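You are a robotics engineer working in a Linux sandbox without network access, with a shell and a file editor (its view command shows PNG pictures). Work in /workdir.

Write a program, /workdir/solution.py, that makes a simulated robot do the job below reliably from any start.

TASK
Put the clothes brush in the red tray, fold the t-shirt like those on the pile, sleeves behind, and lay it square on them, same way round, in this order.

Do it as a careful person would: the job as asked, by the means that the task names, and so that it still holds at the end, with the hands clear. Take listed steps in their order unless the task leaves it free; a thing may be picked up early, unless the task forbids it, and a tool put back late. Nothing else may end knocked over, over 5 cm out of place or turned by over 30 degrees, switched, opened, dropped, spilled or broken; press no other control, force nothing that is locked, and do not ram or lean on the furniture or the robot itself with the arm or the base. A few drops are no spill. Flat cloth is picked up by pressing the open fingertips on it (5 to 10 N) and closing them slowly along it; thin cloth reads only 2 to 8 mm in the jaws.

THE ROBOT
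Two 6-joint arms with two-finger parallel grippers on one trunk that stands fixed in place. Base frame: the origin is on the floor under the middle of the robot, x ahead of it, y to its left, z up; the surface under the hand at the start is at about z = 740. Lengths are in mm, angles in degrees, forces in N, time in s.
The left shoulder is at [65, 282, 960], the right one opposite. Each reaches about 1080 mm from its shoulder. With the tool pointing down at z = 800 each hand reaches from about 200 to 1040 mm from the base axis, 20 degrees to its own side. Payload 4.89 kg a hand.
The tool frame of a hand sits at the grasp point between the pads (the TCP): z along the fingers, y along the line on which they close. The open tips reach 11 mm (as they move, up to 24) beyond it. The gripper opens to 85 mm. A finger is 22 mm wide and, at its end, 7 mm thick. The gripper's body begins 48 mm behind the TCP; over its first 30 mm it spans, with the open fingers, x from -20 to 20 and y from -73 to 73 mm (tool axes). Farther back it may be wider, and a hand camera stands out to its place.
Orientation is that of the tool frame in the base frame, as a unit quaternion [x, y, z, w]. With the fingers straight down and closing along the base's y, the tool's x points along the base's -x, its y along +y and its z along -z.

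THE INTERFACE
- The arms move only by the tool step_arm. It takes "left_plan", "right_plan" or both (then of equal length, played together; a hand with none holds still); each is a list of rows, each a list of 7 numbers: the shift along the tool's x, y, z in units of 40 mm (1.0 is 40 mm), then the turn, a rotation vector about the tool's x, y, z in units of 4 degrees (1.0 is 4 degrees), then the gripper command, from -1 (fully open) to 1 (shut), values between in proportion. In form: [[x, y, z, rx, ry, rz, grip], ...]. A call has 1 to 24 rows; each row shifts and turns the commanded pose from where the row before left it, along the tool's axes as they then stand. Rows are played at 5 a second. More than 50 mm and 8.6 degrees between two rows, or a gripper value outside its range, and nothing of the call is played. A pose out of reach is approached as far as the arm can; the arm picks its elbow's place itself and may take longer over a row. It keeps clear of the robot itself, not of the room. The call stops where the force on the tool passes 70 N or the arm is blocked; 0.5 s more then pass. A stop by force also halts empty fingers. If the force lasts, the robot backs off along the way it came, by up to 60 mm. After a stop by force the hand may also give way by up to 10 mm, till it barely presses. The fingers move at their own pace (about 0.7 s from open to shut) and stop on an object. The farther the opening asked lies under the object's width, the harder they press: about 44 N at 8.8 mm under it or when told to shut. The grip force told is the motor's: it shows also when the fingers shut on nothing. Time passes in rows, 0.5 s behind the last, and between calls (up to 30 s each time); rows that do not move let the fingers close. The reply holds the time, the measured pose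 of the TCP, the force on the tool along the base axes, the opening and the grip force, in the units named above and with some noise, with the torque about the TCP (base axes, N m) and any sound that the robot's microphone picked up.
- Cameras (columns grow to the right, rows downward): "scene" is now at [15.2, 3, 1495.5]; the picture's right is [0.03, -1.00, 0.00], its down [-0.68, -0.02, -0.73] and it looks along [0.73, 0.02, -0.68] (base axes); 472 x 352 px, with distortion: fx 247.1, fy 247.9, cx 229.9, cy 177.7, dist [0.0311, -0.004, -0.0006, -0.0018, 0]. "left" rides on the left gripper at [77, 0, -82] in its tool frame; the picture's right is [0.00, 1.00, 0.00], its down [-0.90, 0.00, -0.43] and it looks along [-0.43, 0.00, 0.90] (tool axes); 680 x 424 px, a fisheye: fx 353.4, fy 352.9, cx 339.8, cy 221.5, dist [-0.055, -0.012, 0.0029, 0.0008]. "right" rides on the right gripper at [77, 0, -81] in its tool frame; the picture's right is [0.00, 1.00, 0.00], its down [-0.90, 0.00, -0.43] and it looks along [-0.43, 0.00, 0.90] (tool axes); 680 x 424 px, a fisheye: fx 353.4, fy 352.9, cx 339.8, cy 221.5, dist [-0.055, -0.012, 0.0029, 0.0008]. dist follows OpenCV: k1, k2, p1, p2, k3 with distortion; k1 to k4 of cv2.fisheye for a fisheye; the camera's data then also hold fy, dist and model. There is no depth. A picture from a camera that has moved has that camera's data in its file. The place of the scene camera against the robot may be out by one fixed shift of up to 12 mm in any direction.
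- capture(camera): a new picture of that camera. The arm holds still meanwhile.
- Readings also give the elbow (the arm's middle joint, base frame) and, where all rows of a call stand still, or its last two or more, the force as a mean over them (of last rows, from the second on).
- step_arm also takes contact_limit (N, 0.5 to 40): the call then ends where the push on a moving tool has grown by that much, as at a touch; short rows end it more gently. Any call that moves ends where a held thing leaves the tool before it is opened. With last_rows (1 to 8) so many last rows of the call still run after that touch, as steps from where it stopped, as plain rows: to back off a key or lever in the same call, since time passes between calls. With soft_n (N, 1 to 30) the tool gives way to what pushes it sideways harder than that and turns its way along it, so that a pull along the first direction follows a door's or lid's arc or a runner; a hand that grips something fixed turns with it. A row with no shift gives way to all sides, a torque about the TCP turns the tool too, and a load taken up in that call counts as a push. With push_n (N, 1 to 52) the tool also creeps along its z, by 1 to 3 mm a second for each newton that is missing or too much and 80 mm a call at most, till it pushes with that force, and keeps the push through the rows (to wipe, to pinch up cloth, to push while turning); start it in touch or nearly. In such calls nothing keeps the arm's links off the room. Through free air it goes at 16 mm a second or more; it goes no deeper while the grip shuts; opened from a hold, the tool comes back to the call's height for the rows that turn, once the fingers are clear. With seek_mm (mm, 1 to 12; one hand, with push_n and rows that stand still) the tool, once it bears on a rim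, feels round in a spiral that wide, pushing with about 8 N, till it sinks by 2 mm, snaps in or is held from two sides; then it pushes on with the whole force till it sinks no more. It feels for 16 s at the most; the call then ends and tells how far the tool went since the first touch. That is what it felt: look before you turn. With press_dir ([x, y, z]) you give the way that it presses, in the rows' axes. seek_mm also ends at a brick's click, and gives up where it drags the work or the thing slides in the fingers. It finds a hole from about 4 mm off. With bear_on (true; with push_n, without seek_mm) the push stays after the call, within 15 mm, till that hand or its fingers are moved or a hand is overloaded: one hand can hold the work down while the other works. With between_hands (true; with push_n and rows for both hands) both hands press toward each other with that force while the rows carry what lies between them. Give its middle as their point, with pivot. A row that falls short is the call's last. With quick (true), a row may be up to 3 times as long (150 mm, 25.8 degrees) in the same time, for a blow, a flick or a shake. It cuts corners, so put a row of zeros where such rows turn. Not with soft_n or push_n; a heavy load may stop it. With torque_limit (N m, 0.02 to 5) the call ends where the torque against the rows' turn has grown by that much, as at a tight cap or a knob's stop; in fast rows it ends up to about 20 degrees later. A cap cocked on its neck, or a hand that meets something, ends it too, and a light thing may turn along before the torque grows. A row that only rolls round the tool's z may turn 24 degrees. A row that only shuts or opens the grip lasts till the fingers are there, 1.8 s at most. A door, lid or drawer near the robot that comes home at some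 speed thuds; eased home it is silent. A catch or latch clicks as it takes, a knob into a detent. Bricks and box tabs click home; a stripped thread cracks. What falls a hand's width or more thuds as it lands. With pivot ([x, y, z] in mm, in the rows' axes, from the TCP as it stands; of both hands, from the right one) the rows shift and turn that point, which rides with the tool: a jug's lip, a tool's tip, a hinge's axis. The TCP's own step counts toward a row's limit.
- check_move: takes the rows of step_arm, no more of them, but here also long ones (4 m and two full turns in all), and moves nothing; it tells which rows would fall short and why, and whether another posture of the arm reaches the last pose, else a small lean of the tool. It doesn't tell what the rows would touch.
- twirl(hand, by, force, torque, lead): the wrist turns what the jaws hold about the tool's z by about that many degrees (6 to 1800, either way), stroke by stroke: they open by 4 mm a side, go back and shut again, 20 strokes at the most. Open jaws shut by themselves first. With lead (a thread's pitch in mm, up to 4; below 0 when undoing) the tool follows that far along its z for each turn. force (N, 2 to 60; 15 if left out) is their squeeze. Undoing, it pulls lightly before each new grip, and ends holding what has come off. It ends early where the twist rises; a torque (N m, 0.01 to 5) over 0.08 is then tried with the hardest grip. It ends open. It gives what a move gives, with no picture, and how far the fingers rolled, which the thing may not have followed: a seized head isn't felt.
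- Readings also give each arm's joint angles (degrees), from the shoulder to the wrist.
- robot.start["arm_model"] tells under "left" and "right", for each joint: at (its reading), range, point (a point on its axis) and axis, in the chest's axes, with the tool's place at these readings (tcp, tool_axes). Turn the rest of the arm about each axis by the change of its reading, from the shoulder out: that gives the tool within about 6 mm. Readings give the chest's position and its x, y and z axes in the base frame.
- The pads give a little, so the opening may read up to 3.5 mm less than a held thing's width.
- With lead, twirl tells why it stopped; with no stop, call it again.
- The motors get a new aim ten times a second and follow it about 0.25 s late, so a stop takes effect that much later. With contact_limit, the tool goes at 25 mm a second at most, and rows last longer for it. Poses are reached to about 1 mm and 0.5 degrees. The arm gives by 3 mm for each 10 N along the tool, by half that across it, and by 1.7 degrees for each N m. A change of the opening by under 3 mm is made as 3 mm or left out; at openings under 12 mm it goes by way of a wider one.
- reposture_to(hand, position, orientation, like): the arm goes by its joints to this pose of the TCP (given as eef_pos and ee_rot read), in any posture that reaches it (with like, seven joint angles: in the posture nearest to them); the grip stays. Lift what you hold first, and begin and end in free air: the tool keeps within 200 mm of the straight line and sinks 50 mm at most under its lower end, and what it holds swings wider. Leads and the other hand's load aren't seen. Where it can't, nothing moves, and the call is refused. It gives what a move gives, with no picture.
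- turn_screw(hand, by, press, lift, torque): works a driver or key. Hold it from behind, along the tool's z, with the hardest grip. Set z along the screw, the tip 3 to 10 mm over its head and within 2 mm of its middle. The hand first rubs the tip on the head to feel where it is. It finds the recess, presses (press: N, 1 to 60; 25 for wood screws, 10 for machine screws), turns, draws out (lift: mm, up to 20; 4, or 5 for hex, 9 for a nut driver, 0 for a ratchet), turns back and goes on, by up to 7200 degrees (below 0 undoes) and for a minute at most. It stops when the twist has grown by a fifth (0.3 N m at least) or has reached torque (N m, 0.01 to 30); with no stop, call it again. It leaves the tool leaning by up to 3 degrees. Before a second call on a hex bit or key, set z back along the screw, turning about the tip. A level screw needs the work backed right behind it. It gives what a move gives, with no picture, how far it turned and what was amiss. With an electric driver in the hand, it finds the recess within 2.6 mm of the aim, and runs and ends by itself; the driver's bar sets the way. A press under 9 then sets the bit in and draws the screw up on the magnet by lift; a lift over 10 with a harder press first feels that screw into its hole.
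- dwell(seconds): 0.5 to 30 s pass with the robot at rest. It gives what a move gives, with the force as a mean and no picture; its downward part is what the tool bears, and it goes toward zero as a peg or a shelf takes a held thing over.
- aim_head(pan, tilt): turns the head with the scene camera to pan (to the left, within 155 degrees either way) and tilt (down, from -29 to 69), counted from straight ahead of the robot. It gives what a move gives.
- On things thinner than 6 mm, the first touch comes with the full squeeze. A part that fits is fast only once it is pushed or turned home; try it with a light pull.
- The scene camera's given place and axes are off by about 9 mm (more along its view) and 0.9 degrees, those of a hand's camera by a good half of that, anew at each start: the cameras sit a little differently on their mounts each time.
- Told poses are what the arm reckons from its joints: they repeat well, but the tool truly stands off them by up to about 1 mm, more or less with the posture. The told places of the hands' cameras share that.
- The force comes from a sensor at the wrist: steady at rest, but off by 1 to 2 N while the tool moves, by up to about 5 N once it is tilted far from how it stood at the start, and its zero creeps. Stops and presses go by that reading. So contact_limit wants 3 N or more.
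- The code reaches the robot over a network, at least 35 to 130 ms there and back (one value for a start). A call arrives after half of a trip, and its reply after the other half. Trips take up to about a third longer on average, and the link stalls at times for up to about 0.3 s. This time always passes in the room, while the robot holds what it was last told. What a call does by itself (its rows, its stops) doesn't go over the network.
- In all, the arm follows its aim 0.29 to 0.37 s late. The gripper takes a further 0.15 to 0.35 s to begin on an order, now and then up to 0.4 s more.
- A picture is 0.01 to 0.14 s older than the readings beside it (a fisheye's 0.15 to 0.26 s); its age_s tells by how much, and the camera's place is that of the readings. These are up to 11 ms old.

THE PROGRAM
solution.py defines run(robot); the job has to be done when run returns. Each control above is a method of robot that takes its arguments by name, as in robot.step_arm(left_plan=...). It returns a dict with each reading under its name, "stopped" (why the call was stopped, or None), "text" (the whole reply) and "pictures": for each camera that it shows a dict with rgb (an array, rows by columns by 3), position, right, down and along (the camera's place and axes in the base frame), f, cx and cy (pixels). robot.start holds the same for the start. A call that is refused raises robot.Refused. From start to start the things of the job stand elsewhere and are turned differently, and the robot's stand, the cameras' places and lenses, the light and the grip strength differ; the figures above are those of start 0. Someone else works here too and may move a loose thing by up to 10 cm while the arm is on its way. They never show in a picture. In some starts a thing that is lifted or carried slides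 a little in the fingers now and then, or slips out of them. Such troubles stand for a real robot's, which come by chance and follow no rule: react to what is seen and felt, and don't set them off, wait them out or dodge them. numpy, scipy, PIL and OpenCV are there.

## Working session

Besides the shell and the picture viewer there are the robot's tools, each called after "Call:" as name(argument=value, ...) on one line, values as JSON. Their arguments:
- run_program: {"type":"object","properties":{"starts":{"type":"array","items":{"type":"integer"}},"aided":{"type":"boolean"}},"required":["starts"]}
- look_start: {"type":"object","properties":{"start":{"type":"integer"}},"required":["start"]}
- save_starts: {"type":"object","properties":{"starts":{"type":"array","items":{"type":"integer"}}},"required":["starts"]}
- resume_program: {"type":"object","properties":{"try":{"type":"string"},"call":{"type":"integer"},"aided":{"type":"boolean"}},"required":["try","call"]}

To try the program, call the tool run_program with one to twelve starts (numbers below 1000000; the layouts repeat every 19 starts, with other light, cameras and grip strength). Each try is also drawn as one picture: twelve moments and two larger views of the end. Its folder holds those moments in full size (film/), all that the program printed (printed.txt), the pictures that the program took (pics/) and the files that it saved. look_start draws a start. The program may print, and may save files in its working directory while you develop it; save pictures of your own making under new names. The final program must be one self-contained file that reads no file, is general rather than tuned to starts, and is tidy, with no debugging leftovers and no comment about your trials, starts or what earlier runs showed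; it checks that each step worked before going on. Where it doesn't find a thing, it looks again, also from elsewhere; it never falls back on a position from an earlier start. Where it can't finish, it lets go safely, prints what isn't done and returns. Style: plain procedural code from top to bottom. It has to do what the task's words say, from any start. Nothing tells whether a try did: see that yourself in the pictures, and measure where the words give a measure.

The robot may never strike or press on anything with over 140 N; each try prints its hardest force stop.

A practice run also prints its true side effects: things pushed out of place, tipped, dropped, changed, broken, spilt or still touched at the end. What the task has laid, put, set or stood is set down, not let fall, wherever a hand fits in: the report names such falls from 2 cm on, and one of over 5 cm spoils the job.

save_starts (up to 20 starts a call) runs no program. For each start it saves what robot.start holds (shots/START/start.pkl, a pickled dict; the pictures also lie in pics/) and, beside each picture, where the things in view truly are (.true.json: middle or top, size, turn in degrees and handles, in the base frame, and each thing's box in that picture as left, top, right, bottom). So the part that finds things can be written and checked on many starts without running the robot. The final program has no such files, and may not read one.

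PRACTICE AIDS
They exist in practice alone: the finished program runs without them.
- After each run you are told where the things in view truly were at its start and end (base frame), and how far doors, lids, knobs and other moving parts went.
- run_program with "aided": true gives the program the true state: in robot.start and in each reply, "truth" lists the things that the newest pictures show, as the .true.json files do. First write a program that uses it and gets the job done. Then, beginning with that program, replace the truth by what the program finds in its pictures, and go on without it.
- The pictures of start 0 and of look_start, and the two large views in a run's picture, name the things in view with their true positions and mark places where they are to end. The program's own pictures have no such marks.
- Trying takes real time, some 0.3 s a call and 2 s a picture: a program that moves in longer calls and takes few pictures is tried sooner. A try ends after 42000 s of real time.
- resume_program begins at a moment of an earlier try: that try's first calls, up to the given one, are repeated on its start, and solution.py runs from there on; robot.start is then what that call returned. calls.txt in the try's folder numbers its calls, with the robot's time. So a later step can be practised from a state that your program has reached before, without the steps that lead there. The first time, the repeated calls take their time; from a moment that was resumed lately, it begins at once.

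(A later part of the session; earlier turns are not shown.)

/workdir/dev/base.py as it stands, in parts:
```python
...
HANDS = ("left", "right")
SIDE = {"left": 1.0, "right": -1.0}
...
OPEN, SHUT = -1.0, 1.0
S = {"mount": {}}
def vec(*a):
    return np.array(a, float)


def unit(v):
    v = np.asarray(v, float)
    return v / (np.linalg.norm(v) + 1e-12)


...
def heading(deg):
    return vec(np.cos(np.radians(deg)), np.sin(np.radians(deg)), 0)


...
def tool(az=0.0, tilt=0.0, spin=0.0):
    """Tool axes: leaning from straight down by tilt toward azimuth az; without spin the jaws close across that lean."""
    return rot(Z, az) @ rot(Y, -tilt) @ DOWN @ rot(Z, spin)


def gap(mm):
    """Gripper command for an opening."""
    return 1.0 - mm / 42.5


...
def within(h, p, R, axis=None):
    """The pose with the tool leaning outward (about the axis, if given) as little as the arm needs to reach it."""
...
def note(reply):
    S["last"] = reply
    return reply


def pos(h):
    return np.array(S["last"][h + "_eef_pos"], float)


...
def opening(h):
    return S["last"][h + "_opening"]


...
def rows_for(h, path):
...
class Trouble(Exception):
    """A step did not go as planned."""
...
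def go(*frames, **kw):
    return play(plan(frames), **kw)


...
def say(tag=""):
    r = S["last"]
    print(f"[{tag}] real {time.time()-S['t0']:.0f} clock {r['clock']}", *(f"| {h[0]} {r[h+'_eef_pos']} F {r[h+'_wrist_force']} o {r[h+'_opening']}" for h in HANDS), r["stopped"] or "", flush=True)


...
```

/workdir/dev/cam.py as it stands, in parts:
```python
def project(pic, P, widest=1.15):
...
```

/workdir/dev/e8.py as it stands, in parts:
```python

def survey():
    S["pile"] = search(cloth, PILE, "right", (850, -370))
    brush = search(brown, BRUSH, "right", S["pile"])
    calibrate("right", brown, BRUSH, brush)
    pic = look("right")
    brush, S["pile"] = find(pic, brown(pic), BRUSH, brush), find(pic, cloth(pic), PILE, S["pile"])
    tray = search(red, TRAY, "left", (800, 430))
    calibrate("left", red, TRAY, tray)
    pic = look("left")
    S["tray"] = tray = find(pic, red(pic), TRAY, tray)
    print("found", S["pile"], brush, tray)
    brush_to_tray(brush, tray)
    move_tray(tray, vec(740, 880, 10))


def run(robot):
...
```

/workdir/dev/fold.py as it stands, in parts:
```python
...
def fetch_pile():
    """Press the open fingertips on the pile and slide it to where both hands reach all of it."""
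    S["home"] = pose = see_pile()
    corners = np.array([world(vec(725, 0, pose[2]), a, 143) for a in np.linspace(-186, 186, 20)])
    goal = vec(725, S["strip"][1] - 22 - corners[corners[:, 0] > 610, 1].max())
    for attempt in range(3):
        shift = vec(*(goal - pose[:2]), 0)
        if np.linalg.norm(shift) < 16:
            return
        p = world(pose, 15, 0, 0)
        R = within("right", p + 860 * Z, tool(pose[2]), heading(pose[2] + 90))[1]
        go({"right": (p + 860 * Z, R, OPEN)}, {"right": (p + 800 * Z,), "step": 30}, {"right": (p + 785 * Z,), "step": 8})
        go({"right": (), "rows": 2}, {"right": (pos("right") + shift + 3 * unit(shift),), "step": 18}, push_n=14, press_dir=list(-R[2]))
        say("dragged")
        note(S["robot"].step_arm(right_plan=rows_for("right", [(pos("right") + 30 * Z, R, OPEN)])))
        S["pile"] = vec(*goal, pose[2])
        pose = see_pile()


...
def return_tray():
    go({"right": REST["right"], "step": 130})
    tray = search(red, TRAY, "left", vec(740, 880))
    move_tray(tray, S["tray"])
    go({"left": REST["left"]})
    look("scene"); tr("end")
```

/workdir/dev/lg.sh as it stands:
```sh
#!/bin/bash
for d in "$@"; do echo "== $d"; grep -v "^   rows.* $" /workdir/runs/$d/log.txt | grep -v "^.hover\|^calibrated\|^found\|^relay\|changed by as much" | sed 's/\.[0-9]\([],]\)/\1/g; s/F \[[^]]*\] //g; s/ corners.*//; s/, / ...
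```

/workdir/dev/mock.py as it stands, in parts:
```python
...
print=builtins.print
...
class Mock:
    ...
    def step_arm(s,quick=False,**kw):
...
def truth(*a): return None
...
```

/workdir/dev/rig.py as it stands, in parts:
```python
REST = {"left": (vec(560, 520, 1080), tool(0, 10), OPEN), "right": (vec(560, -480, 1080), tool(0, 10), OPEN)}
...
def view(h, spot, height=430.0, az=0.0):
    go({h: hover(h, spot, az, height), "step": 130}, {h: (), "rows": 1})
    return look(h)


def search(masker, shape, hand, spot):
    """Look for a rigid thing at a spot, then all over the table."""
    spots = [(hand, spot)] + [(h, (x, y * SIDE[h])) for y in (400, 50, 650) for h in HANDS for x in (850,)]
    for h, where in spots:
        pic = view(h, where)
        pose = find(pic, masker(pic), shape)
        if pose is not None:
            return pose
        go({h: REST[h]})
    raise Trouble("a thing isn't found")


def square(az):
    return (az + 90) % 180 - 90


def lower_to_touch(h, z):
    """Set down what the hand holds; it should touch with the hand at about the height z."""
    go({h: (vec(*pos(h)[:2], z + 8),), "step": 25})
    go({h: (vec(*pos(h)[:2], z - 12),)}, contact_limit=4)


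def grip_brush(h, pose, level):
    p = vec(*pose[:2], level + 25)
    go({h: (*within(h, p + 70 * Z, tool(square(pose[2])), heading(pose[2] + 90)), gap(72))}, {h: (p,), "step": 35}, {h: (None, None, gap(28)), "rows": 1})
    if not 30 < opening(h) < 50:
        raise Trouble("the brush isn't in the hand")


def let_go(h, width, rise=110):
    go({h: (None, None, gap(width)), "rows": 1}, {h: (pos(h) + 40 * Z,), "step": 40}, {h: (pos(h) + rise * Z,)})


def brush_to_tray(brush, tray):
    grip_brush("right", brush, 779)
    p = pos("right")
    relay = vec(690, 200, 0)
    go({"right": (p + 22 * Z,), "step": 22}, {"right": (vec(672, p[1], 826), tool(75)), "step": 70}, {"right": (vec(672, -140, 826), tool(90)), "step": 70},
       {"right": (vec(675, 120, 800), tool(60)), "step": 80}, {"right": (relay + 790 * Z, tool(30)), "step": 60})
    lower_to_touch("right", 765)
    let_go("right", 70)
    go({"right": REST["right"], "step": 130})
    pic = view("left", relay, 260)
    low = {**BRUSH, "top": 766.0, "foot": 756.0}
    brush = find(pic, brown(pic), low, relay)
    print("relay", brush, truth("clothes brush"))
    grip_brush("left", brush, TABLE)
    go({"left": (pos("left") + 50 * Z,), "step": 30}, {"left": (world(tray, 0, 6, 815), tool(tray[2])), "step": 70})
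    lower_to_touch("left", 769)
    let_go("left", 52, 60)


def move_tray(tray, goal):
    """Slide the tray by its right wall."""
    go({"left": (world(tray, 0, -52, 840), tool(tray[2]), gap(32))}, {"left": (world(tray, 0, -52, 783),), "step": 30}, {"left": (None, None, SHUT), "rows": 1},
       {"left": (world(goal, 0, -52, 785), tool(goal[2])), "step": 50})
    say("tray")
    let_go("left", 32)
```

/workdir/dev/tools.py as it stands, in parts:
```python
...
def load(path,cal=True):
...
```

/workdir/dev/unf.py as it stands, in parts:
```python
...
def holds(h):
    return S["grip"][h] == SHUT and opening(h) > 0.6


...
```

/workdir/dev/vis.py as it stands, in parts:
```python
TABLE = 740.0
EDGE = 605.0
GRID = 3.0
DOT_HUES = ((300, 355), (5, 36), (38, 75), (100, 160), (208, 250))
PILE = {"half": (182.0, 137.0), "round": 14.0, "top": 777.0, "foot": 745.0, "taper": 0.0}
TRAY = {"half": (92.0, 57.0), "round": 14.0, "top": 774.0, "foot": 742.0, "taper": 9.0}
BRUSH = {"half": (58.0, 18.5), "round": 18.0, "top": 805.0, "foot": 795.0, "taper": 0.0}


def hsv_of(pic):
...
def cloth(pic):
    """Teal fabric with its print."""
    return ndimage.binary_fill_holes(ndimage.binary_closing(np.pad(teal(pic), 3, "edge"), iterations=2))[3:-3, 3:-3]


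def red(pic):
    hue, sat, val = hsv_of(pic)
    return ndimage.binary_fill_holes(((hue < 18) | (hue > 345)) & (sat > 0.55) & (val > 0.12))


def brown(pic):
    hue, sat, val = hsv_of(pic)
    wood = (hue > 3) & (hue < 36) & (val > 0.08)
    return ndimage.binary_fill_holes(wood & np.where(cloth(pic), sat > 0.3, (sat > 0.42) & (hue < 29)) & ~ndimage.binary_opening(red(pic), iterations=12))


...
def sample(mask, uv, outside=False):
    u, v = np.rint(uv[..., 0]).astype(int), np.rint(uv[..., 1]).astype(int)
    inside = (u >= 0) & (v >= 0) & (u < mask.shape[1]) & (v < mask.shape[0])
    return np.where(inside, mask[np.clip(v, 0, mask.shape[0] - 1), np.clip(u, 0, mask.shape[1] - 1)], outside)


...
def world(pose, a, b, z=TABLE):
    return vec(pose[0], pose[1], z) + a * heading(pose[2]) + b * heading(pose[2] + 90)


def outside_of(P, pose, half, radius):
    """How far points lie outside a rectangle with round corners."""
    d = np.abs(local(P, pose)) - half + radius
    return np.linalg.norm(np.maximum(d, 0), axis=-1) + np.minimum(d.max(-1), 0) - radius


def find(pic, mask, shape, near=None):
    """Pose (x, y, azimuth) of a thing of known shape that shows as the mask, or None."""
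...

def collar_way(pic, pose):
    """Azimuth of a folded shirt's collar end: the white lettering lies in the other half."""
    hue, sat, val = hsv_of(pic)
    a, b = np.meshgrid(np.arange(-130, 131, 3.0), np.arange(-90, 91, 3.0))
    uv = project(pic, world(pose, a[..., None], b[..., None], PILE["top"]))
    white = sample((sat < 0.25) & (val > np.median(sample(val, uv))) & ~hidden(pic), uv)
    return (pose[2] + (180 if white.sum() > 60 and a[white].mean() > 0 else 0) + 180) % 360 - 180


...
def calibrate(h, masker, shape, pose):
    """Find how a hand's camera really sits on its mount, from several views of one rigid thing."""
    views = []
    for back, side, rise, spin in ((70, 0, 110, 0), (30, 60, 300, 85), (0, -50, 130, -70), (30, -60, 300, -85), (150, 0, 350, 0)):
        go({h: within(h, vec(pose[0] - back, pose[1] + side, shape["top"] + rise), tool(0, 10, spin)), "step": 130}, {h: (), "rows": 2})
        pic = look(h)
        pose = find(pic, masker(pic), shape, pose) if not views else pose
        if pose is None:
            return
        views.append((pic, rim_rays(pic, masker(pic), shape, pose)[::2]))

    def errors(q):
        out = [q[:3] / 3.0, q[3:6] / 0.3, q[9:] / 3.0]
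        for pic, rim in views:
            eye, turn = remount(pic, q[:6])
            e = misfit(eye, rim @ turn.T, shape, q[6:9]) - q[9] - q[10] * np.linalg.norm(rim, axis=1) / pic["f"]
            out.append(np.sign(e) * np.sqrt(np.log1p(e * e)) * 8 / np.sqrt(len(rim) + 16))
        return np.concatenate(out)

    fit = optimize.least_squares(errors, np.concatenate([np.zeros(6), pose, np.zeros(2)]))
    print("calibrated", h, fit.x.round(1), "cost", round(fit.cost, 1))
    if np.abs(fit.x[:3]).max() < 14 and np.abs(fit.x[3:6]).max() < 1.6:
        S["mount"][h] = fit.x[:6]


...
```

View /workdir/v/a.png

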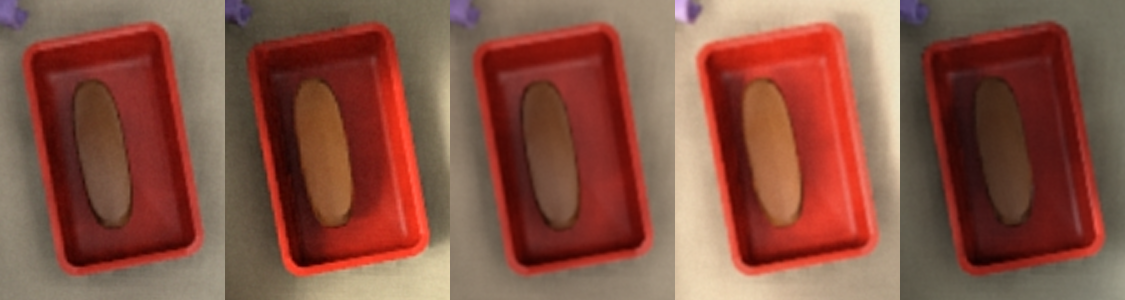

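```bash
cd /workdir/dev; python3 - <<'E'
s=open('rig.py').read()
i=s.index('def search('); j=s.index('def square(')
s=s[:i]+'''def search(finder, hand, spot, height=430.0):
    """Look for a thing at a spot, then all over the table."""
    for h, where in [(hand, spot)] + [(h, (850, y * SIDE[h])) for y in (400, 50, 700) for h in HANDS]:
        found = finder(view(h, where, height))
        if found is not None:
            return found
        go({h: REST[h] for h in HANDS})
        height = 430.0
    raise Trouble("a thing isn't found")


'''+s[j:]
i=s.index('def grip_brush(')
s=s[:i]+'''def let_go(h, width, rise=110):
    go({h: (None, None, gap(width)), "rows": 1}, {h: (pos(h) + 40 * Z,), "step": 40}, {h: (pos(h) + rise * Z,)})


def drag(h, p, az, grip, shift, force):
    """Press the fingertips on the point p of a thing and slide it over the table."""
    R = within(h, p + 80 * Z, tool(az), heading(az + 90))[1]
    go({h: (p + 80 * Z, R, grip)}, {h: (p + 32 * Z,), "step": 30}, {h: (p + (8 if grip == OPEN else 24) * Z,), "step": 8})
    go({h: (), "rows": 2}, {h: (pos(h) + shift + 3 * unit(shift),), "step": 18}, push_n=force, press_dir=list(-R[2]))
    say("dragged")
    note(S["robot"].step_arm(**{h + "_plan": rows_for(h, [(pos(h) + 30 * Z, R, grip)])}))


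def grip_brush(h, pose, level):
    p = vec(*pose[:2], level + 25)
    go({h: (*within(h, p + 80 * Z, tool(square(pose[2])), heading(pose[2] + 90)), gap(72))}, {h: (p + 32 * Z,), "step": 35})
    go({h: (p,)}, contact_limit=8)
    go({h: (None, None, gap(24)), "rows": 1})
    if not 26 < opening(h) < 50:
        raise Trouble("the brush isn't in the hand")
    S["brush_grip"] = pos(h)[2] - level


def pass_brush():
    """Carry the brush low over the table to where the left hand reaches it."""
    p, under = pos("right"), S["brush_grip"]
    go({"right": (p + 18 * Z,), "step": 18}, {"right": (vec(672, p[1], p[2] + 18), tool(75)), "step": 50}, {"right": (vec(672, -140, TABLE + under + 22), tool(90)), "step": 50},
       {"right": (vec(675, 120, TABLE + under + 22), tool(60)), "step": 60}, {"right": (vec(690, 200, TABLE + under + 20), tool(30)), "step": 50})
    lower_to_touch("right", TABLE + under)
    let_go("right", 70)


def set_brush_in(tray):
    p, under = pos("left"), S["brush_grip"]
    go({"left": (p + 50 * Z,), "step": 30}, {"left": (world(tray, 0, 6, p[2] + 50), tool(square(tray[2]))), "step": 50})
    go({"left": (world(tray, 0, 6, TABLE + under - 8),)}, contact_limit=4)
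    if pos("left")[2] > TABLE + under + 14:
        go({"left": (pos("left") + 20 * Z,)}, {"left": (p + 50 * Z,), "step": 50})
        lower_to_touch("left", p[2])
    let_go("left", 52, 60)


def brush_to_tray(brush, level):
    for attempt in range(8):
        h = "left" if brush[1] > 50 else "right"
        print("brush", brush.round(), level, truth("clothes brush"))
        try:
            if level == TABLE and outside_of(brush, S["pile"], PILE["half"], 0) < 55:
                drag(h, vec(*brush[:2], TABLE + 38), square(brush[2]), SHUT, 45 * unit(vec(*(brush - S["pile"])[:2], 0)), 6)
            else:
                grip_brush(h, brush, level)
                pass_brush() if h == "right" else set_brush_in(S["tray"])
        except Trouble as trouble:
            say(str(trouble))
            let_go(h, 72)
        spot = pos(h)
        if h == "left":
            S["tray"], filled = search(tray_in, "left", S["tray"], 300)
            if filled:
                return
        elif spot[1] > 50:
            go({"right": REST["right"], "step": 130})
        brush, level = search(brush_in, "left" if spot[1] > 50 else "right", spot, 260)
    raise Trouble("the brush isn't in the tray")


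def move_tray(goal):
    """Slide the tray by its right wall."""
    for attempt in range(3):
        tray = S["tray"]
        go({"left": (world(tray, 0, -52, 840), tool(tray[2]), gap(32))}, {"left": (world(tray, 0, -52, 803),), "step": 30})
        go({"left": (world(tray, 0, -52, 783),)}, contact_limit=8)
        go({"left": (None, None, SHUT), "rows": 1})
        try:
            if holds("left"):
                go({"left": (world(goal, 0, -52, 785), tool(goal[2])), "step": 50})
        except Trouble as trouble:
            say(str(trouble))
        let_go("left", 32)
        S["tray"], filled = search(tray_in, "left", pos("left"), 300)
        print("tray", S["tray"].round(), filled)
        if np.linalg.norm((S["tray"] - goal)[:2]) < 20:
            return
    raise Trouble("the tray can't be moved")
'''
open('rig.py','w').write(s)

s=open('vis.py').read()
s=s.replace('''def collar_way(''','''def pile_in(pic):
    return find(pic, cloth(pic), PILE, S.get("pile"))


def tray_in(pic):
    """The tray's pose and whether the brush lies in it, or None."""
    pose = find(pic, red(pic), TRAY)
    if pose is None:
        return None
    hue = hsv_of(pic)[0]
    a, b = np.meshgrid(np.arange(-72, 73, 3.0), np.arange(-40, 41, 3.0))
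    return pose, sample((hue > 11) & (hue < 36), project(pic, world(pose, a[..., None], b[..., None], 770))).mean() > 0.07


def brush_in(pic):
    """The brush's pose and the level that it lies on, upright or on its side, or None."""
    for shape in (BRUSH, TIPPED_BRUSH):
        for level in (PILE_TOP, TABLE):
            pose = find(pic, brown(pic), {**shape, "top": shape["top"] + level - PILE_TOP, "foot": shape["foot"] + level - PILE_TOP})
            if pose is not None and (outside_of(pose, S["pile"], PILE["half"], 0) < 0) == (level == PILE_TOP):
                return pose, level
    return None


def collar_way(''',1)
s=s.replace('''"taper": 0.0}


def hsv_of''','''"taper": 0.0}
TIPPED_BRUSH = {"half": (56.0, 8.0), "round": 7.0, "top": 815.0, "foot": 785.0, "taper": 0.0}


def hsv_of''')
s=s.replace("EDGE = 605.0\n","EDGE = 605.0\nPILE_TOP = 779.0\n")
s=s.replace("np.abs(fit.x[:3]).max() < 14 and","np.abs(fit.x[:3]).max() < 20 and")
open('vis.py','w').write(s)

s=open('fold.py').read()
i=s.index('        p = world(pose, 15, 0, 0)'); j=s.index('        S["pile"] = vec(*goal, pose[2])')
s=s[:i]+'        drag("right", world(pose, 15, 0, 777), pose[2], OPEN, shift, 14)\n'+s[j:]
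s=s.replace('''    tray = search(red, TRAY, "left", vec(740, 880))
    move_tray(tray, S["tray"])
''','''    S["tray"] = search(tray_in, "left", S["tray"], 300)[0]
    move_tray(S["tray_home"])
''')
open('fold.py','w').write(s)

s=open('e8.py').read()
i=s.index('def survey'); j=s.index('def run')
s=s[:i]+'''def survey():
    S["pile"] = search(pile_in, "right", (850, -370))
    brush, level = search(brush_in, "right", S["pile"])
    calibrate("right", brown, BRUSH, brush)
    S["pile"] = search(pile_in, "right", S["pile"][:2] - (70, 0))
    tray = search(tray_in, "left", (800, 430))[0]
    calibrate("left", red, TRAY, tray)
    S["tray"] = search(tray_in, "left", tray, 300)[0]
    print("found", S["pile"], S["tray"])
    brush_to_tray(*search(brush_in, "right", brush, 300))
    S["tray_home"] = S["tray"]
    move_tray(vec(740, 880, 10))


'''+s[j:]
open('e8.py','w').write(s)
E
./mk.sh base.py cam.py vis.py rig.py unf.py fold.py e8.py; python3 fake.py; python3 mock.py | grep -v "^   rows\|^\[" | grep -v "^   ->" | head -60
cat > /tmp/t.py <<'E'
import sys,glob,time; sys.path.insert(0,'/workdir/dev')
from tools import *
for s in (0,3,5,7,9,16):
    fs=sorted(glob.glob(f'/workdir/runs/013_start{s}/pics/*right.png'))
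    pic=load(fs[1]); S.pop('pile',None); S['pile']=pile_in(pic)
    for f in (fs[2],fs[8],sorted(glob.glob(f'/workdir/runs/013_start{s}/pics/*left.png'))[-1 if s==5 else 8]):
        pic=load(f); t=time.time(); print(s,f[-14:],brush_in(pic),tray_in(pic),round(time.time()-t,1))
E
python3 /tmp/t.py
```

```text
undefined set() unused []
STEP take_sleeves
  pinch {'left': (array([615., 259., 744.]), -25)}
  tightened 601 to 671
  print 0.006336228921819111 low [690. 183. 828.] wide 349.0
STEP take_hem
  hem {'left': array([668., 344., 744.]), 'right': array([ 692., -109.,  744.])} 454.0
  pinch {'left': (array([702., 255., 744.]), 3), 'right': (array([716., -80., 744.]), 93)}
STEP take_shoulder
  dots [2, 1, 0, -1, -2] [675.  43. 744.] pitch 27.0 error 0.5
  chest [675.  43.   5.] shoulder [164. 141.]
  pinch {'right': (array([803., 196., 744.]), 0)}
STEP fold_sides
  tightened 490 to 550
STEP measure_strip
  dots [2, 1, 0, -1, -2] [764. 143. 749.] pitch 26.9 error 0.5
  strip [771.7 -42.9 -87.9] length 622.0 widths [279. 282. 279. 279. 282. 282. 279. 279. 279.] edges [-141.  141.] chest (array([-186.,   -1.]), np.float64(-0.0))
STEP fetch_pile
  pile [ 931.06022852 -381.06599644  -12.06614114] []
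  pile [ 716.38686709 -236.14030326  -12.09734491] []
STEP lay_on_pile
  pinch {'left': (array([882., 330., 740.]), 2), 'right': (array([634., 321., 740.]), 2)}
STEP check_stack
  dots [2, 1, 0, -1, -2] [ 706. -236.  790.] pitch 26.3 error 0.3
  stack [ 716.4 -236.1  -12.1] chest (array([-10.,  -2.]), np.float64(-0.0))
STEP return_pile
  pile [ 935.18303944 -379.16487423  -12.09101708] []
STEP take_sleeves
  pinch {'right': (array([614., 109., 744.]), 27)}
  tightened 610 to 680
  print 0.006410930110352076 low [690. 183. 828.] wide 348.0
STEP take_hem
  hem {'left': array([884., 404., 744.]), 'right': array([908., -43., 744.])} 448.0
  pinch {'left': (array([862., 313., 744.]), 3), 'right': (array([881., -16., 744.]), 93)}
STEP take_shoulder
  dots [2, 1, 0, -1, -2] [853. 123. 744.] pitch 27.1 error 0.5
  chest [ 853.  123. -185.] shoulder [ 166. -141.]
  pinch {'right': (array([725., 277., 744.]), 0)}
STEP fold_sides
  tightened 490 to 550
STEP measure_strip
  dots [2, 1, 0, -1, -2] [764. 143. 749.] pitch 26.9 error 0.6
  strip [771.5 -42.8 -88. ] length 621.0 widths [279. 282. 282. 279. 282. 282. 282. 279. 279.] edges [-141.  141.] chest (array([-186.,   -1.]), np.float64(-0.0))
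STEP fetch_pile
  pile [ 931.4103034  -380.15496378   17.96738434] []
  pile [ 716.15703536 -235.23150801   17.94620681] []
  pile [ 935.80820267 -377.32088158   17.9649939 ] []
  pile [ 726.29523917 -258.45147068   17.91679152] []
STEP lay_on_pile
  pinch {'left': (array([882., 330., 740.]), 2), 'right': (array([634., 322., 740.]), 2)}
STEP check_stack
  dots [2, 1, 0, -1, -2] [ 716. -261.  790.] pitch 26.3 error 0.5
  stack [ 726.3 -258.5   17.9] chest (array([-11.,   1.]), np.float64(-0.0))
STEP return_pile
  pile [ 932.84171349 -380.36606379   17.92834393] []
0 /004_right.png (array([ 911.26308955, -354.35598083,   10.13683603]), 779.0) None 0.5
0 /017_right.png (array([ 910.71702088, -352.90494598,    9.05588838]), 779.0) None 0.5
0 s/043_left.png (array([691.76872703, 199.44859012,  31.51466611]), 740.0) (array([801.22965696, 439.0404428 ,  -6.28961392]), np.False_) 1.0
3 /004_right.png (array([ 8.93861585e+02, -3.69211847e+02,  8.86159374e-01]), 779.0) None 0.5
3 /017_right.png (array([ 8.93268181e+02, -3.69113898e+02, -3.24335723e-01]), 779.0) None 0.5
3 s/043_left.png (array([688.54898711, 198.20850383,  32.69713701]), 740.0) (array([838.16243618, 441.88515798, -10.17225298]), np.False_) 0.9
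5 /004_right.png (array([ 921.85777067, -323.33313319,   30.49297026]), 779.0) None 0.5
5 /017_right.png (array([ 921.01812554, -324.07452421,   29.17270047]), 779.0) None 0.5
5 s/032_left.png (array([ 916.07099104, -323.5057973 ,   35.87401539]), 779.0) (array([836.80326908, 444.72453882,  -6.81083318]), np.False_) 0.5
7 /004_right.png (array([ 890.08713424, -402.11034939,   19.23792839]), 779.0) None 0.5
7 /017_right.png (array([ 889.21607101, -402.16502361,   18.0951545 ]), 779.0) None 0.5
7 s/043_left.png (array([688.05166713, 199.61740409,  32.22971927]), 740.0) (array([832.28422494, 448.02320193,  14.93551298]), np.False_) 0.9
9 /004_right.png (array([ 847.0614278 , -337.72416292,    6.20937554]), 779.0) None 0.5
9 /017_right.png (array([ 846.68066319, -337.09425395,    5.58932679]), 779.0) None 0.5
9 s/043_left.png (array([689.87651269, 201.04890618,  30.82754603]), 740.0) (array([780.2899539 , 452.94296078,  -2.81683563]), np.False_) 0.9
16 /004_right.png (array([ 931.42907109, -345.7011927 ,   25.38384879]), 779.0) None 0.5
16 /017_right.png (array([ 929.73442879, -345.70871922,   24.38946084]), 779.0) None 0.5
16 s/043_left.png (array([690.51558416, 200.46729037,  32.37684913]), 740.0) (array([817.39094225, 427.56151188,  14.67128216]), np.False_) 1.0
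```

Call:
run_program(starts=[0,3,5,7,9,16], aided=true)

```text
start 0: the program ran to its end; ended at 194 s after 107 calls; force stops 0; side effects: tee caddy was pushed out of place; studio tee is still touched; picture: runs/014_start0/film.png
truly, at the start (base frame, mm): clothes brush middle [912.0, -353.0, 795.0], turned -80.0 degrees; tee caddy top [804.0, 438.0, 744.0], turned -97.0 degrees; teal t-shirt middle [847.0, -29.0, 784.0], its own corners (two of the hem, then the upper outer ends) [[855.0, -122.0, 743.0], [829.0, -18.0, 742.0], [972.0, -109.0, 752.0], [788.0, -97.0, 741.0]], the middle of its top edge [879.0, 81.0, 744.0], 12% lying open; red tray middle [804.0, 438.0, 757.0], turned -97.0 degrees; folded teal t-shirt middle [922.0, -371.0, 769.0], turned -94.0 degrees; folded teal t-shirt middle [916.0, -365.0, 750.0], turned -96.0 degrees
truly, at the end (base frame, mm): clothes brush middle [744.0, 886.0, 760.0], turned -79.0 degrees; tee caddy top [742.0, 881.0, 744.0], turned -80.0 degrees; teal t-shirt middle [955.0, 152.0, 789.0], its own corners (two of the hem, then the upper outer ends) [[905.0, 199.0, 742.0], [1023.0, 287.0, 962.0], [977.0, 124.0, 749.0], [712.0, 140.0, 749.0]], the middle of its top edge [865.0, 64.0, 744.0], 20% lying open

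start 3: the program ran to its end; ended at 261 s after 129 calls; force stops 0; side effects: tee caddy was pushed out of place; tee pile was pushed out of place; studio tee is still touched; picture: runs/014_start3/film.png
truly, at the start (base frame, mm): clothes brush middle [892.0, -370.0, 795.0], turned -89.0 degrees; tee caddy top [839.0, 438.0, 744.0], turned -101.0 degrees; teal t-shirt middle [893.0, -12.0, 784.0], its own corners (two of the hem, then the upper outer ends) [[885.0, 82.0, 743.0], [911.0, -23.0, 742.0], [767.0, 68.0, 752.0], [952.0, 57.0, 741.0]], the middle of its top edge [861.0, -121.0, 744.0], 12% lying open; folded teal t-shirt middle [899.0, -389.0, 769.0], turned -102.0 degrees; folded teal t-shirt middle [894.0, -382.0, 750.0], turned -105.0 degrees
truly, at the end (base frame, mm): clothes brush middle [739.0, 887.0, 760.0], turned -80.0 degrees; tee caddy top [738.0, 878.0, 744.0], turned -80.0 degrees; teal t-shirt middle [745.0, 143.0, 854.0], its own corners (two of the hem, then the upper outer ends) [[868.0, 161.0, 809.0], [574.0, 144.0, 725.0], [721.0, 165.0, 741.0], [894.0, 70.0, 742.0]], the middle of its top edge [778.0, 63.0, 742.0], 16% lying open; folded teal t-shirt middle [736.0, -194.0, 769.0], turned -104.0 degrees

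start 5: the program ran to its end; ended at 171 s after 95 calls; force stops 0; side effects: tee caddy was pushed out of place; studio tee is still touched; picture: runs/014_start5/film.png
truly, at the start (base frame, mm): clothes brush middle [922.0, -325.0, 795.0], turned -57.0 degrees; tee caddy top [836.0, 445.0, 744.0], turned -97.0 degrees; teal t-shirt middle [847.0, -29.0, 784.0], its own corners (two of the hem, then the upper outer ends) [[855.0, -122.0, 743.0], [829.0, -18.0, 742.0], [972.0, -109.0, 752.0], [788.0, -97.0, 741.0]], the middle of its top edge [879.0, 81.0, 744.0], 12% lying open
truly, at the end (base frame, mm): clothes brush middle [740.0, 887.0, 760.0], turned -79.0 degrees; tee caddy top [740.0, 881.0, 744.0], turned -80.0 degrees; teal t-shirt middle [833.0, 147.0, 778.0], its own corners (two of the hem, then the upper outer ends) [[1144.0, 112.0, 749.0], [1054.0, 281.0, 922.0], [593.0, 319.0, 749.0], [723.0, -64.0, 764.0]], the middle of its top edge [661.0, 89.0, 743.0], 52% lying open

start 7: the program ran to its end; ended at 223 s after 120 calls; force stops 1, the hardest at 110 N; side effects: tee caddy was pushed out of place; studio tee is still touched; picture: runs/014_start7/film.png
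truly, at the start (base frame, mm): clothes brush middle [889.0, -403.0, 795.0], turned -70.0 degrees; tee caddy top [831.0, 446.0, 744.0], turned -75.0 degrees; teal t-shirt middle [847.0, -29.0, 784.0], its own corners (two of the hem, then the upper outer ends) [[855.0, -122.0, 743.0], [829.0, -18.0, 742.0], [972.0, -109.0, 752.0], [788.0, -97.0, 741.0]], the middle of its top edge [879.0, 81.0, 744.0], 12% lying open; folded teal t-shirt middle [902.0, -419.0, 769.0], turned -83.0 degrees; folded teal t-shirt middle [895.0, -414.0, 750.0], turned -86.0 degrees; red tray middle [831.0, 446.0, 757.0], turned -75.0 degrees
truly, at the end (base frame, mm): clothes brush middle [738.0, 891.0, 760.0], turned -79.0 degrees; tee caddy top [739.0, 883.0, 744.0], turned -80.0 degrees; teal t-shirt middle [757.0, 166.0, 750.0], its own corners (two of the hem, then the upper outer ends) [[1024.0, -102.0, 743.0], [990.0, 332.0, 742.0], [676.0, 485.0, 761.0], [635.0, -142.0, 743.0]], the middle of its top edge [620.0, 209.0, 742.0], 60% lying open; folded teal t-shirt middle [895.0, -414.0, 750.0], turned -86.0 degrees; folded teal t-shirt middle [902.0, -420.0, 769.0], turned -83.0 degrees; dust collector leaflet middle [919.0, -260.0, 513.0], turned -90.0 degrees; cap board middle [940.0, 240.0, 407.0], turned -90.0 degrees

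start 9: the program ran to its end; ended at 152 s after 90 calls; force stops 1, the hardest at 107 N; side effects: tee caddy was pushed out of place; studio tee is still touched; picture: runs/014_start9/film.png
truly, at the start (base frame, mm): clothes brush middle [847.0, -338.0, 795.0], turned -83.0 degrees; tee caddy top [781.0, 449.0, 744.0], turned -94.0 degrees; teal t-shirt middle [893.0, -12.0, 784.0], its own corners (two of the hem, then the upper outer ends) [[885.0, 82.0, 743.0], [911.0, -23.0, 742.0], [767.0, 68.0, 752.0], [952.0, 57.0, 741.0]], the middle of its top edge [861.0, -121.0, 744.0], 12% lying open; folded teal t-shirt middle [856.0, -357.0, 769.0], turned -97.0 degrees
truly, at the end (base frame, mm): clothes brush middle [738.0, 887.0, 760.0], turned -79.0 degrees; tee caddy top [738.0, 880.0, 744.0], turned -80.0 degrees; teal t-shirt middle [746.0, 143.0, 749.0], its own corners (two of the hem, then the upper outer ends) [[1027.0, 380.0, 742.0], [1026.0, -58.0, 748.0], [644.0, -139.0, 749.0], [655.0, 445.0, 749.0]], the middle of its top edge [599.0, 111.0, 704.0], 60% lying open; folded teal t-shirt middle [852.0, -348.0, 750.0], turned -100.0 degrees; folded teal t-shirt middle [861.0, -354.0, 769.0], turned -98.0 degrees; cap board middle [940.0, 240.0, 407.0], turned -90.0 degrees; dust collector leaflet middle [919.0, -260.0, 513.0], turned -90.0 degrees

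start 16: the program ran to its end; ended at 300 s after 143 calls; force stops 0; side effects: tee pile was pushed out of place; tee caddy was pushed out of place; studio tee is still touched; picture: runs/014_start16/film.png
truly, at the start (base frame, mm): clothes brush middle [931.0, -347.0, 795.0], turned -63.0 degrees; tee caddy top [815.0, 425.0, 744.0], turned -76.0 degrees; teal t-shirt middle [847.0, -29.0, 784.0], its own corners (two of the hem, then the upper outer ends) [[855.0, -122.0, 743.0], [829.0, -18.0, 742.0], [972.0, -109.0, 752.0], [788.0, -97.0, 741.0]], the middle of its top edge [879.0, 81.0, 744.0], 12% lying open; red tray middle [815.0, 425.0, 757.0], turned -76.0 degrees; folded teal t-shirt middle [946.0, -362.0, 769.0], turned -77.0 degrees; folded teal t-shirt middle [939.0, -358.0, 750.0], turned -80.0 degrees
truly, at the end (base frame, mm): clothes brush middle [741.0, 890.0, 760.0], turned -79.0 degrees; tee caddy top [742.0, 882.0, 744.0], turned -80.0 degrees; teal t-shirt middle [754.0, 90.0, 863.0], its own corners (two of the hem, then the upper outer ends) [[776.0, 176.0, 742.0], [603.0, 83.0, 796.0], [692.0, 84.0, 755.0], [750.0, 124.0, 741.0]], the middle of its top edge [796.0, -11.0, 745.0], 15% lying open
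```

```bash
cd /workdir/dev; ./lg.sh 014_start0 014_start3 014_start5
```

```text
== 014_start0
STEP survey clock 0.0 real 0
brush [ 911. -354.   10.] 779.0 {'name': 'clothes brush','centre': [912,-353,795],'size': [40,120,32],'yaw': -80,'tilt': 0,'foot_top_z': [779,811]}
brush [691. 199.  31.] 740.0 {'name': 'clothes brush','centre': [691,200,756],'size': [40,120,32],'yaw': -60,'tilt': 0,'foot_top_z': [740,772]}
tray [742. 879.  10.] True
STEP first_hold clock 77.3 real 82
  truth tip  [[855,-122,743],[829,-18,742],[972,-109,752],[788,-97,741]] neck [879,81,744] open 0.12 top 884.0
  pinch {'left': (array([890., 47.,744.]),-98)}
[pinched] clock 85.8 | l [890,47,776] o 6.5 | r [559,-479,1080] o 84.8 
STEP take_diagonal clock 85.8 real 268
  truth hang  [[662,-93,1277],[751,-113,1409],[831,-66,1443],[732,27,1157]] neck [779,-67,1487] open 0.09 top 1592.0
  hang [ 740.   16. 1143.] 427
  truth tip  [[688,187,768],[755,309,753],[822,381,741],[679,189,741]] neck [785,417,785] open 0.17 top 922.0
  pinch {'right': (array([678.,161.,744.]),88)}
[pinched] clock 100.6 | l [762,467,890] o 4.5 | r [677,162,765] o 4.0 
SPAN 340
  truth hang  [[778,281,1112],[643,139,864],[739,270,932],[728,171,1571]] neck [804,141,1237] open 0.1 top 1580.0
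  hang [740. 170. 796.] 774
  truth tip  [[815,-186,792],[615,18,749],[770,-4,752],[760,-646,867]] neck [804,-337,782] open 0.36 top 885.0
  pinch {'left': (array([627.,-16.,744.]),-88)}
[pinched] clock 112.3 | l [627,-14,766] o 2.5 | r [761,-671,888] o 3.5 
SPAN 681
  truth hang  [[801,-117,1169],[731,10,1545],[808,-33,1024],[752,25,821]] neck [693,-124,897] open 0.09 top 1568.0
  hang [740.  38. 848.] 722
  truth tip  [[736,384,798],[753,782,866],[783,245,756],[738,123,743]] neck [643,136,742] open 0.33 top 877.0
  pinch {'right': (array([708.,106.,744.]),72)}
[pinched] clock 125.9 | l [764,757,888] o 2.0 | r [709,108,765] o 3.5 
SPAN 663
  truth hang  [[744,165,953],[741,256,885],[706,187,1175],[758,129,1317]] neck [717,182,1542] open 0.07 top 1585.0
  hang [740. 247. 894.] 700
  truth tip  [[718,25,742],[737,113,753],[685,-318,755],[750,-330,789]] neck [771,-573,823] open 0.3 top 881.0
  pinch {'left': (array([730., 91.,744.]),-69)}
[pinched] clock 144.1 | l [732,90,766] o 3.2 | r [762,-595,888] o 3.2 
SPAN 697
[diagonal] clock 147.3 | l [692,408,1296] o 2.8 | r [688,-288,1297] o 3.2 
  truth diagonal  [[698,230,854],[693,419,1281],[679,-7,944],[688,-277,994]] neck [684,-274,1223] open 0.15 top 1295.0
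  low [700. 224. 879.] print 0.009329732383992144
STEP take_sleeves clock 147.3 real 1601
  truth tip  [[695,318,742],[996,494,748],[759,73,741],[834,-196,746]] neck [990,-191,808] open 0.48 top 875.0
  pinch {'left': (array([717.,304.,744.]),-25)}
[pinched] clock 159.6 | l [717,303,766] o 4.0 | r [988,-204,880] o 3.2 
  tightened 578 to 660
  truth sleeves  [[684,498,1312],[706,402,891],[648,233,1196],[673,-2,1095]] neck [675,-142,1291] open 0.14 top 1334.0
  print 0.0 low [690. 388. 927.] wide 248.0
STEP take_hem clock 165.6 real 1921
  truth hem  [[639,485,744],[801,433,742],[621,227,741],[673,13,741]] neck [602,-117,739] open 0.28 top 804.0
  hem {'left': array([806.,431.,744.]),'right': array([758.,170.,744.])} 265.0
  pinch {'left': (array([782.,381.,744.]),-10),'right': (array([737.,202.,744.]),80)}
[pinched] clock 182.5 | l [783,381,766] o 4.0 | r [738,200,768] o 6.5 
STEP take_shoulder clock 182.5 real 2136
  truth upside down  [[723,235,982],[644,292,1312],[748,181,1101],[704,163,848]] neck [713,70,967] open 0.11 top 1394.0
  truth collar  [[905,199,742],[1023,287,962],[977,124,749],[712,140,749]] neck [865,64,744] open 0.2 top 1012.0
[TROUBLE the print isn't seen] clock 193.2 | l [1001,280,1011] o 4.0 | r [708,151,1040] o 85.2 
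  truth trouble  [[905,199,742],[1023,287,962],[977,124,749],[712,140,749]] neck [865,64,744] open 0.2 top 1012.0
== 014_start3
STEP survey clock 0.0 real 0
brush [ 894. -370.    1.] 779.0 {'name': 'clothes brush','centre': [892,-370,795],'size': [40,120,32],'yaw': -89,'tilt': 0,'foot_top_z': [779,811]}
brush [691. 199.  31.] 740.0 {'name': 'clothes brush','centre': [690,199,756],'size': [40,120,32],'yaw': -60,'tilt': 0,'foot_top_z': [740,772]}
tray [739. 879.  10.] True
STEP first_hold clock 79.9 real 84
  truth tip  [[885,82,743],[911,-23,742],[767,68,752],[952,57,741]] neck [861,-121,744] open 0.12 top 884.0
  pinch {'left': (array([920., 56.,744.]),-91)}
[pinched] clock 89.3 | l [920,65,779] o 4.0 | r [562,-480,1080] o 85.1 
STEP take_diagonal clock 89.3 real 260
  truth hang  [[757,17,1404],[719,57,1290],[677,-104,1041],[740,31,1142]] neck [759,-35,1102] open 0.08 top 1584.0
  hang [ 740. -101. 1012.] 558
  truth tip  [[760,560,742],[692,456,741],[669,137,741],[740,212,741]] neck [785,119,742] open 0.26 top 915.0
  pinch {'right': (array([734.,113.,744.]),90)}
[pinched] clock 101.3 | l [762,600,891] o 4.0 | r [734,113,766] o 4.4 
SPAN 503
  truth hang  [[757,257,901],[743,172,1009],[774,152,1419],[730,138,1282]] neck [751,181,1534] open 0.07 top 1586.0
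  hang [740. 264. 935.] 635
  truth tip  [[748,77,741],[756,3,744],[706,-484,783],[706,-302,742]] neck [752,-518,813] open 0.26 top 879.0
  pinch {'left': (array([782., 95.,744.]),-97)}
[pinched] clock 119.5 | l [782,94,768] o 6.4 | r [764,-531,885] o 4.0 
SPAN 637
  truth hang  [[718,-2,1533],[678,-70,1207],[680,-74,842],[756,12,993]] neck [754,-103,888] open 0.08 top 1561.0
  hang [740. -98. 797.] 773
  truth tip  [[737,832,839],[700,656,742],[666,183,741],[790,425,741]] neck [786,201,749] open 0.31 top 895.0
  pinch {'right': (array([764.,167.,744.]),90)}
[pinched] clock 136.3 | l [761,815,892] o 3.5 | r [765,166,766] o 6.8 
SPAN 661
  truth hang  [[751,190,853],[747,106,1017],[764,127,1468],[757,208,1030]] neck [808,114,1388] open 0.06 top 1582.0
  hang [740. 208. 882.] 700
  truth tip  [[723,110,752],[719,-89,742],[717,-556,785],[838,-88,741]] neck [720,-423,782] open 0.3 top 886.0
  pinch {'left': (array([708., 83.,744.]),-116)}
[pinched] clock 155.5 | l [709,81,766] o 7.3 | r [758,-597,888] o 3.5 
SPAN 691
[diagonal] clock 157.9 | l [692,403,1298] o 6.8 | r [689,-285,1300] o 3.5 
  truth diagonal  [[698,439,1285],[670,197,961],[674,-318,1169],[695,107,868]] neck [702,-218,1066] open 0.14 top 1309.0
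  low [700. 122. 886.] print 0.0
STEP take_sleeves clock 157.9 real 1769
  truth tip  [[1014,519,742],[766,280,752],[974,-234,754],[690,189,742]] neck [882,-136,742] open 0.45 top 878.0
  pinch {'left': (array([713.,194.,744.]),-29)}
[pinched] clock 168.9 | l [712,192,767] o 3.3 | r [990,-202,879] o 3.5 
  tightened 484 to 579
  truth sleeves  [[718,361,792],[779,59,874],[650,-96,1230],[680,458,1308]] neck [656,63,1237] open 0.13 top 1338.0
  print 0.014069094888228858 low [690. 269. 827.] wide 346.0
STEP take_hem clock 175.2 real 2071
  truth hem  [[707,370,744],[712,39,741],[939,-78,741],[953,431,741]] neck [968,61,754] open 0.46 top 799.0
  hem {'left': array([662.,359.,744.]),'right': array([671., -4.,744.])} 363.0
  pinch {'left': (array([678.,287.,744.]),1),'right': (array([696., 25.,744.]),91)}
[pinched] clock 196.0 | l [677,286,768] o 3.5 | r [697,24,769] o 7.7 
STEP take_shoulder clock 196.0 real 2310
  truth upside down  [[938,224,1299],[917,-9,1389],[971,-93,862],[925,256,902]] neck [869,117,797] open 0.11 top 1415.0
  truth collar  [[529,212,919],[533,193,594],[857,-102,741],[826,264,743]] neck [878,99,742] open 0.36 top 998.0
  dots [1,0,-1,-2] [732.  94. 744.] pitch 24.1 error 3.7
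  chest [732.  94.  10.] shoulder [126. 141.]
  pinch {'right': (array([809.,250.,744.]),10)}
[pinched] clock 211.3 | l [521,201,1008] o 3.3 | r [803,250,767] o 3.3 
STEP fold_sides clock 211.3 real 2492
  tightened 490 to 522
  truth line  [[766,492,1188],[760,533,867],[657,223,741],[780,-22,1248]] neck [788,55,908] open 0.15 top 1278.0
STEP measure_strip clock 224.5 real 2669
  truth strip  [[837,505,746],[744,560,761],[768,231,741],[907,21,742]] neck [802,53,742] open 0.38 top 792.0
  strip [818.6  10.2 -86] length 598.0 widths [228. 237. 192. 207. 222. 228. 225. 249. 249.] edges [-113.  117.] chest None
STEP fetch_pile clock 226.8 real 2671
  pile [ 895.58526424 -388.73628413  -12.79772106] [([899,-390,769],-12.0),([895,-382,750],-15.0)]
[dragged] clock 235.6 | l [693,300,1171] o 85.1 | r [742,-187,781] o 86.0 
  pile [ 730.88676999 -193.68785061  -13.99089067] [([736,-194,769],-14.0),([732,-187,750],-16.0)]
STEP lay_on_pile clock 238.1 real 2686
  pinch {'left': (array([898.,384.,740.]),3),'right': (array([702.,373.,740.]),3)}
[pinched] clock 255.9 | l [898,384,771] o 4.4 | r [696,374,765] o 4.0 
[TROUBLE a hand fell short] clock 260.6 | l [898,185,1023] o 4.4 | r [690,140,1063] o 4.0 
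  truth trouble  [[870,161,810],[569,143,726],[721,165,741],[894,70,742]] neck [778,63,742] open 0.17 top 1060.0
== 014_start5
STEP survey clock 0.0 real 0
brush [ 922. -325.   31.] 779.0 {'name': 'clothes brush','centre': [922,-325,795],'size': [40,120,32],'yaw': -57,'tilt': 0,'foot_top_z': [779,811]}
brush [688. 199.  32.] 740.0 {'name': 'clothes brush','centre': [688,199,756],'size': [40,120,32],'yaw': -58,'tilt': 0,'foot_top_z': [740,772]}
tray [741. 881.  10.] True
STEP first_hold clock 80.2 real 83
  truth tip  [[855,-122,743],[829,-18,742],[972,-109,752],[788,-97,741]] neck [879,81,744] open 0.12 top 884.0
  pinch {'left': (array([890., 53.,744.]),-97)}
[pinched] clock 89.3 | l [890,53,773] o 3.9 | r [558,-478,1083] o 85.1 
STEP take_diagonal clock 89.3 real 233
  truth hang  [[684,-19,946],[705,-90,997],[722,-113,1350],[737,31,1174]] neck [785,-49,1496] open 0.08 top 1579.0
  hang [740. -46. 879.] 691
  truth tip  [[711,139,742],[788,185,753],[799,498,798],[678,489,741]] neck [802,696,786] open 0.25 top 887.0
  pinch {'right': (array([712.,163.,744.]),106)}
[pinched] clock 102.5 | l [760,727,887] o 3.7 | r [712,163,766] o 4.4 
SPAN 579
  truth hang  [[747,139,1549],[818,218,1199],[656,253,840],[830,162,1063]] neck [782,223,915] open 0.08 top 1582.0
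  hang [740. 238. 737.] 780
  truth tip  [[765,-700,868],[733,-377,742],[708,46,741],[874,-176,744]] neck [774,-13,774] open 0.29 top 883.0
  pinch {'left': (array([699., 35.,744.]),-80)}
[pinched] clock 115.6 | l [699,35,766] o 4.8 | r [765,-678,889] o 3.9 
SPAN 727
[diagonal] clock 119.2 | l [693,420,1297] o 4.8 | r [690,-303,1298] o 3.9 
  truth diagonal  [[690,-326,1277],[657,-17,958],[694,429,1280],[694,-62,800]] neck [674,277,954] open 0.14 top 1295.0
  low [700. -63. 799.] print 0.022857906696965646
STEP take_sleeves clock 119.2 real 835
  truth tip  [[996,-149,742],[756,166,754],[993,605,862],[711,119,741]] neck [762,467,742] open 0.51 top 877.0
  pinch {'right': (array([699.,107.,744.]),39)}
[pinched] clock 134.6 | l [989,595,880] o 4.8 | r [698,107,767] o 7.1 
  tightened 567 to 695
[taut] clock 140.8 | l [680,497,1338] o 4.8 | r [683,-198,1335] o 4.4 
  truth sleeves  [[682,-103,859],[685,362,866],[681,505,1320],[685,-177,1319]] neck [655,153,1178] open 0.12 top 1336.0
  print 0.0 low [690. -82. 843.] wide 477.0
STEP take_hem clock 140.8 real 1282
  truth hem  [[961,-98,758],[948,366,742],[626,471,747],[641,-161,755]] neck [601,149,739] open 0.53 top 794.0
  hem {'left': array([950.,362.,744.]),'right': array([962.,-97.,744.])} 459.0
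  pinch {'left': (array([928.,270.,744.]),1),'right': (array([935.,-70.,744.]),91)}
[pinched] clock 160.9 | l [930,270,767] o 7.1 | r [936,-73,767] o 3.2 
STEP take_shoulder clock 160.9 real 1606
  truth upside down  [[665,-44,1407],[671,261,1273],[554,325,820],[633,-24,895]] neck [660,89,742] open 0.1 top 1423.0
  truth collar  [[1144,112,749],[1054,281,922],[593,319,749],[723,-64,764]] neck [661,89,743] open 0.52 top 1013.0
  dots [2,1,-1] [751. 113. 744.] pitch 20.3 error 6.0
[TROUBLE the print isn't seen] clock 170.6 | l [1000,279,1010] o 3.7 | r [708,152,1041] o 85.1 
  truth trouble  [[1144,112,749],[1054,282,922],[593,319,749],[723,-64,764]] neck [661,89,743] open 0.52 top 1013.0
```

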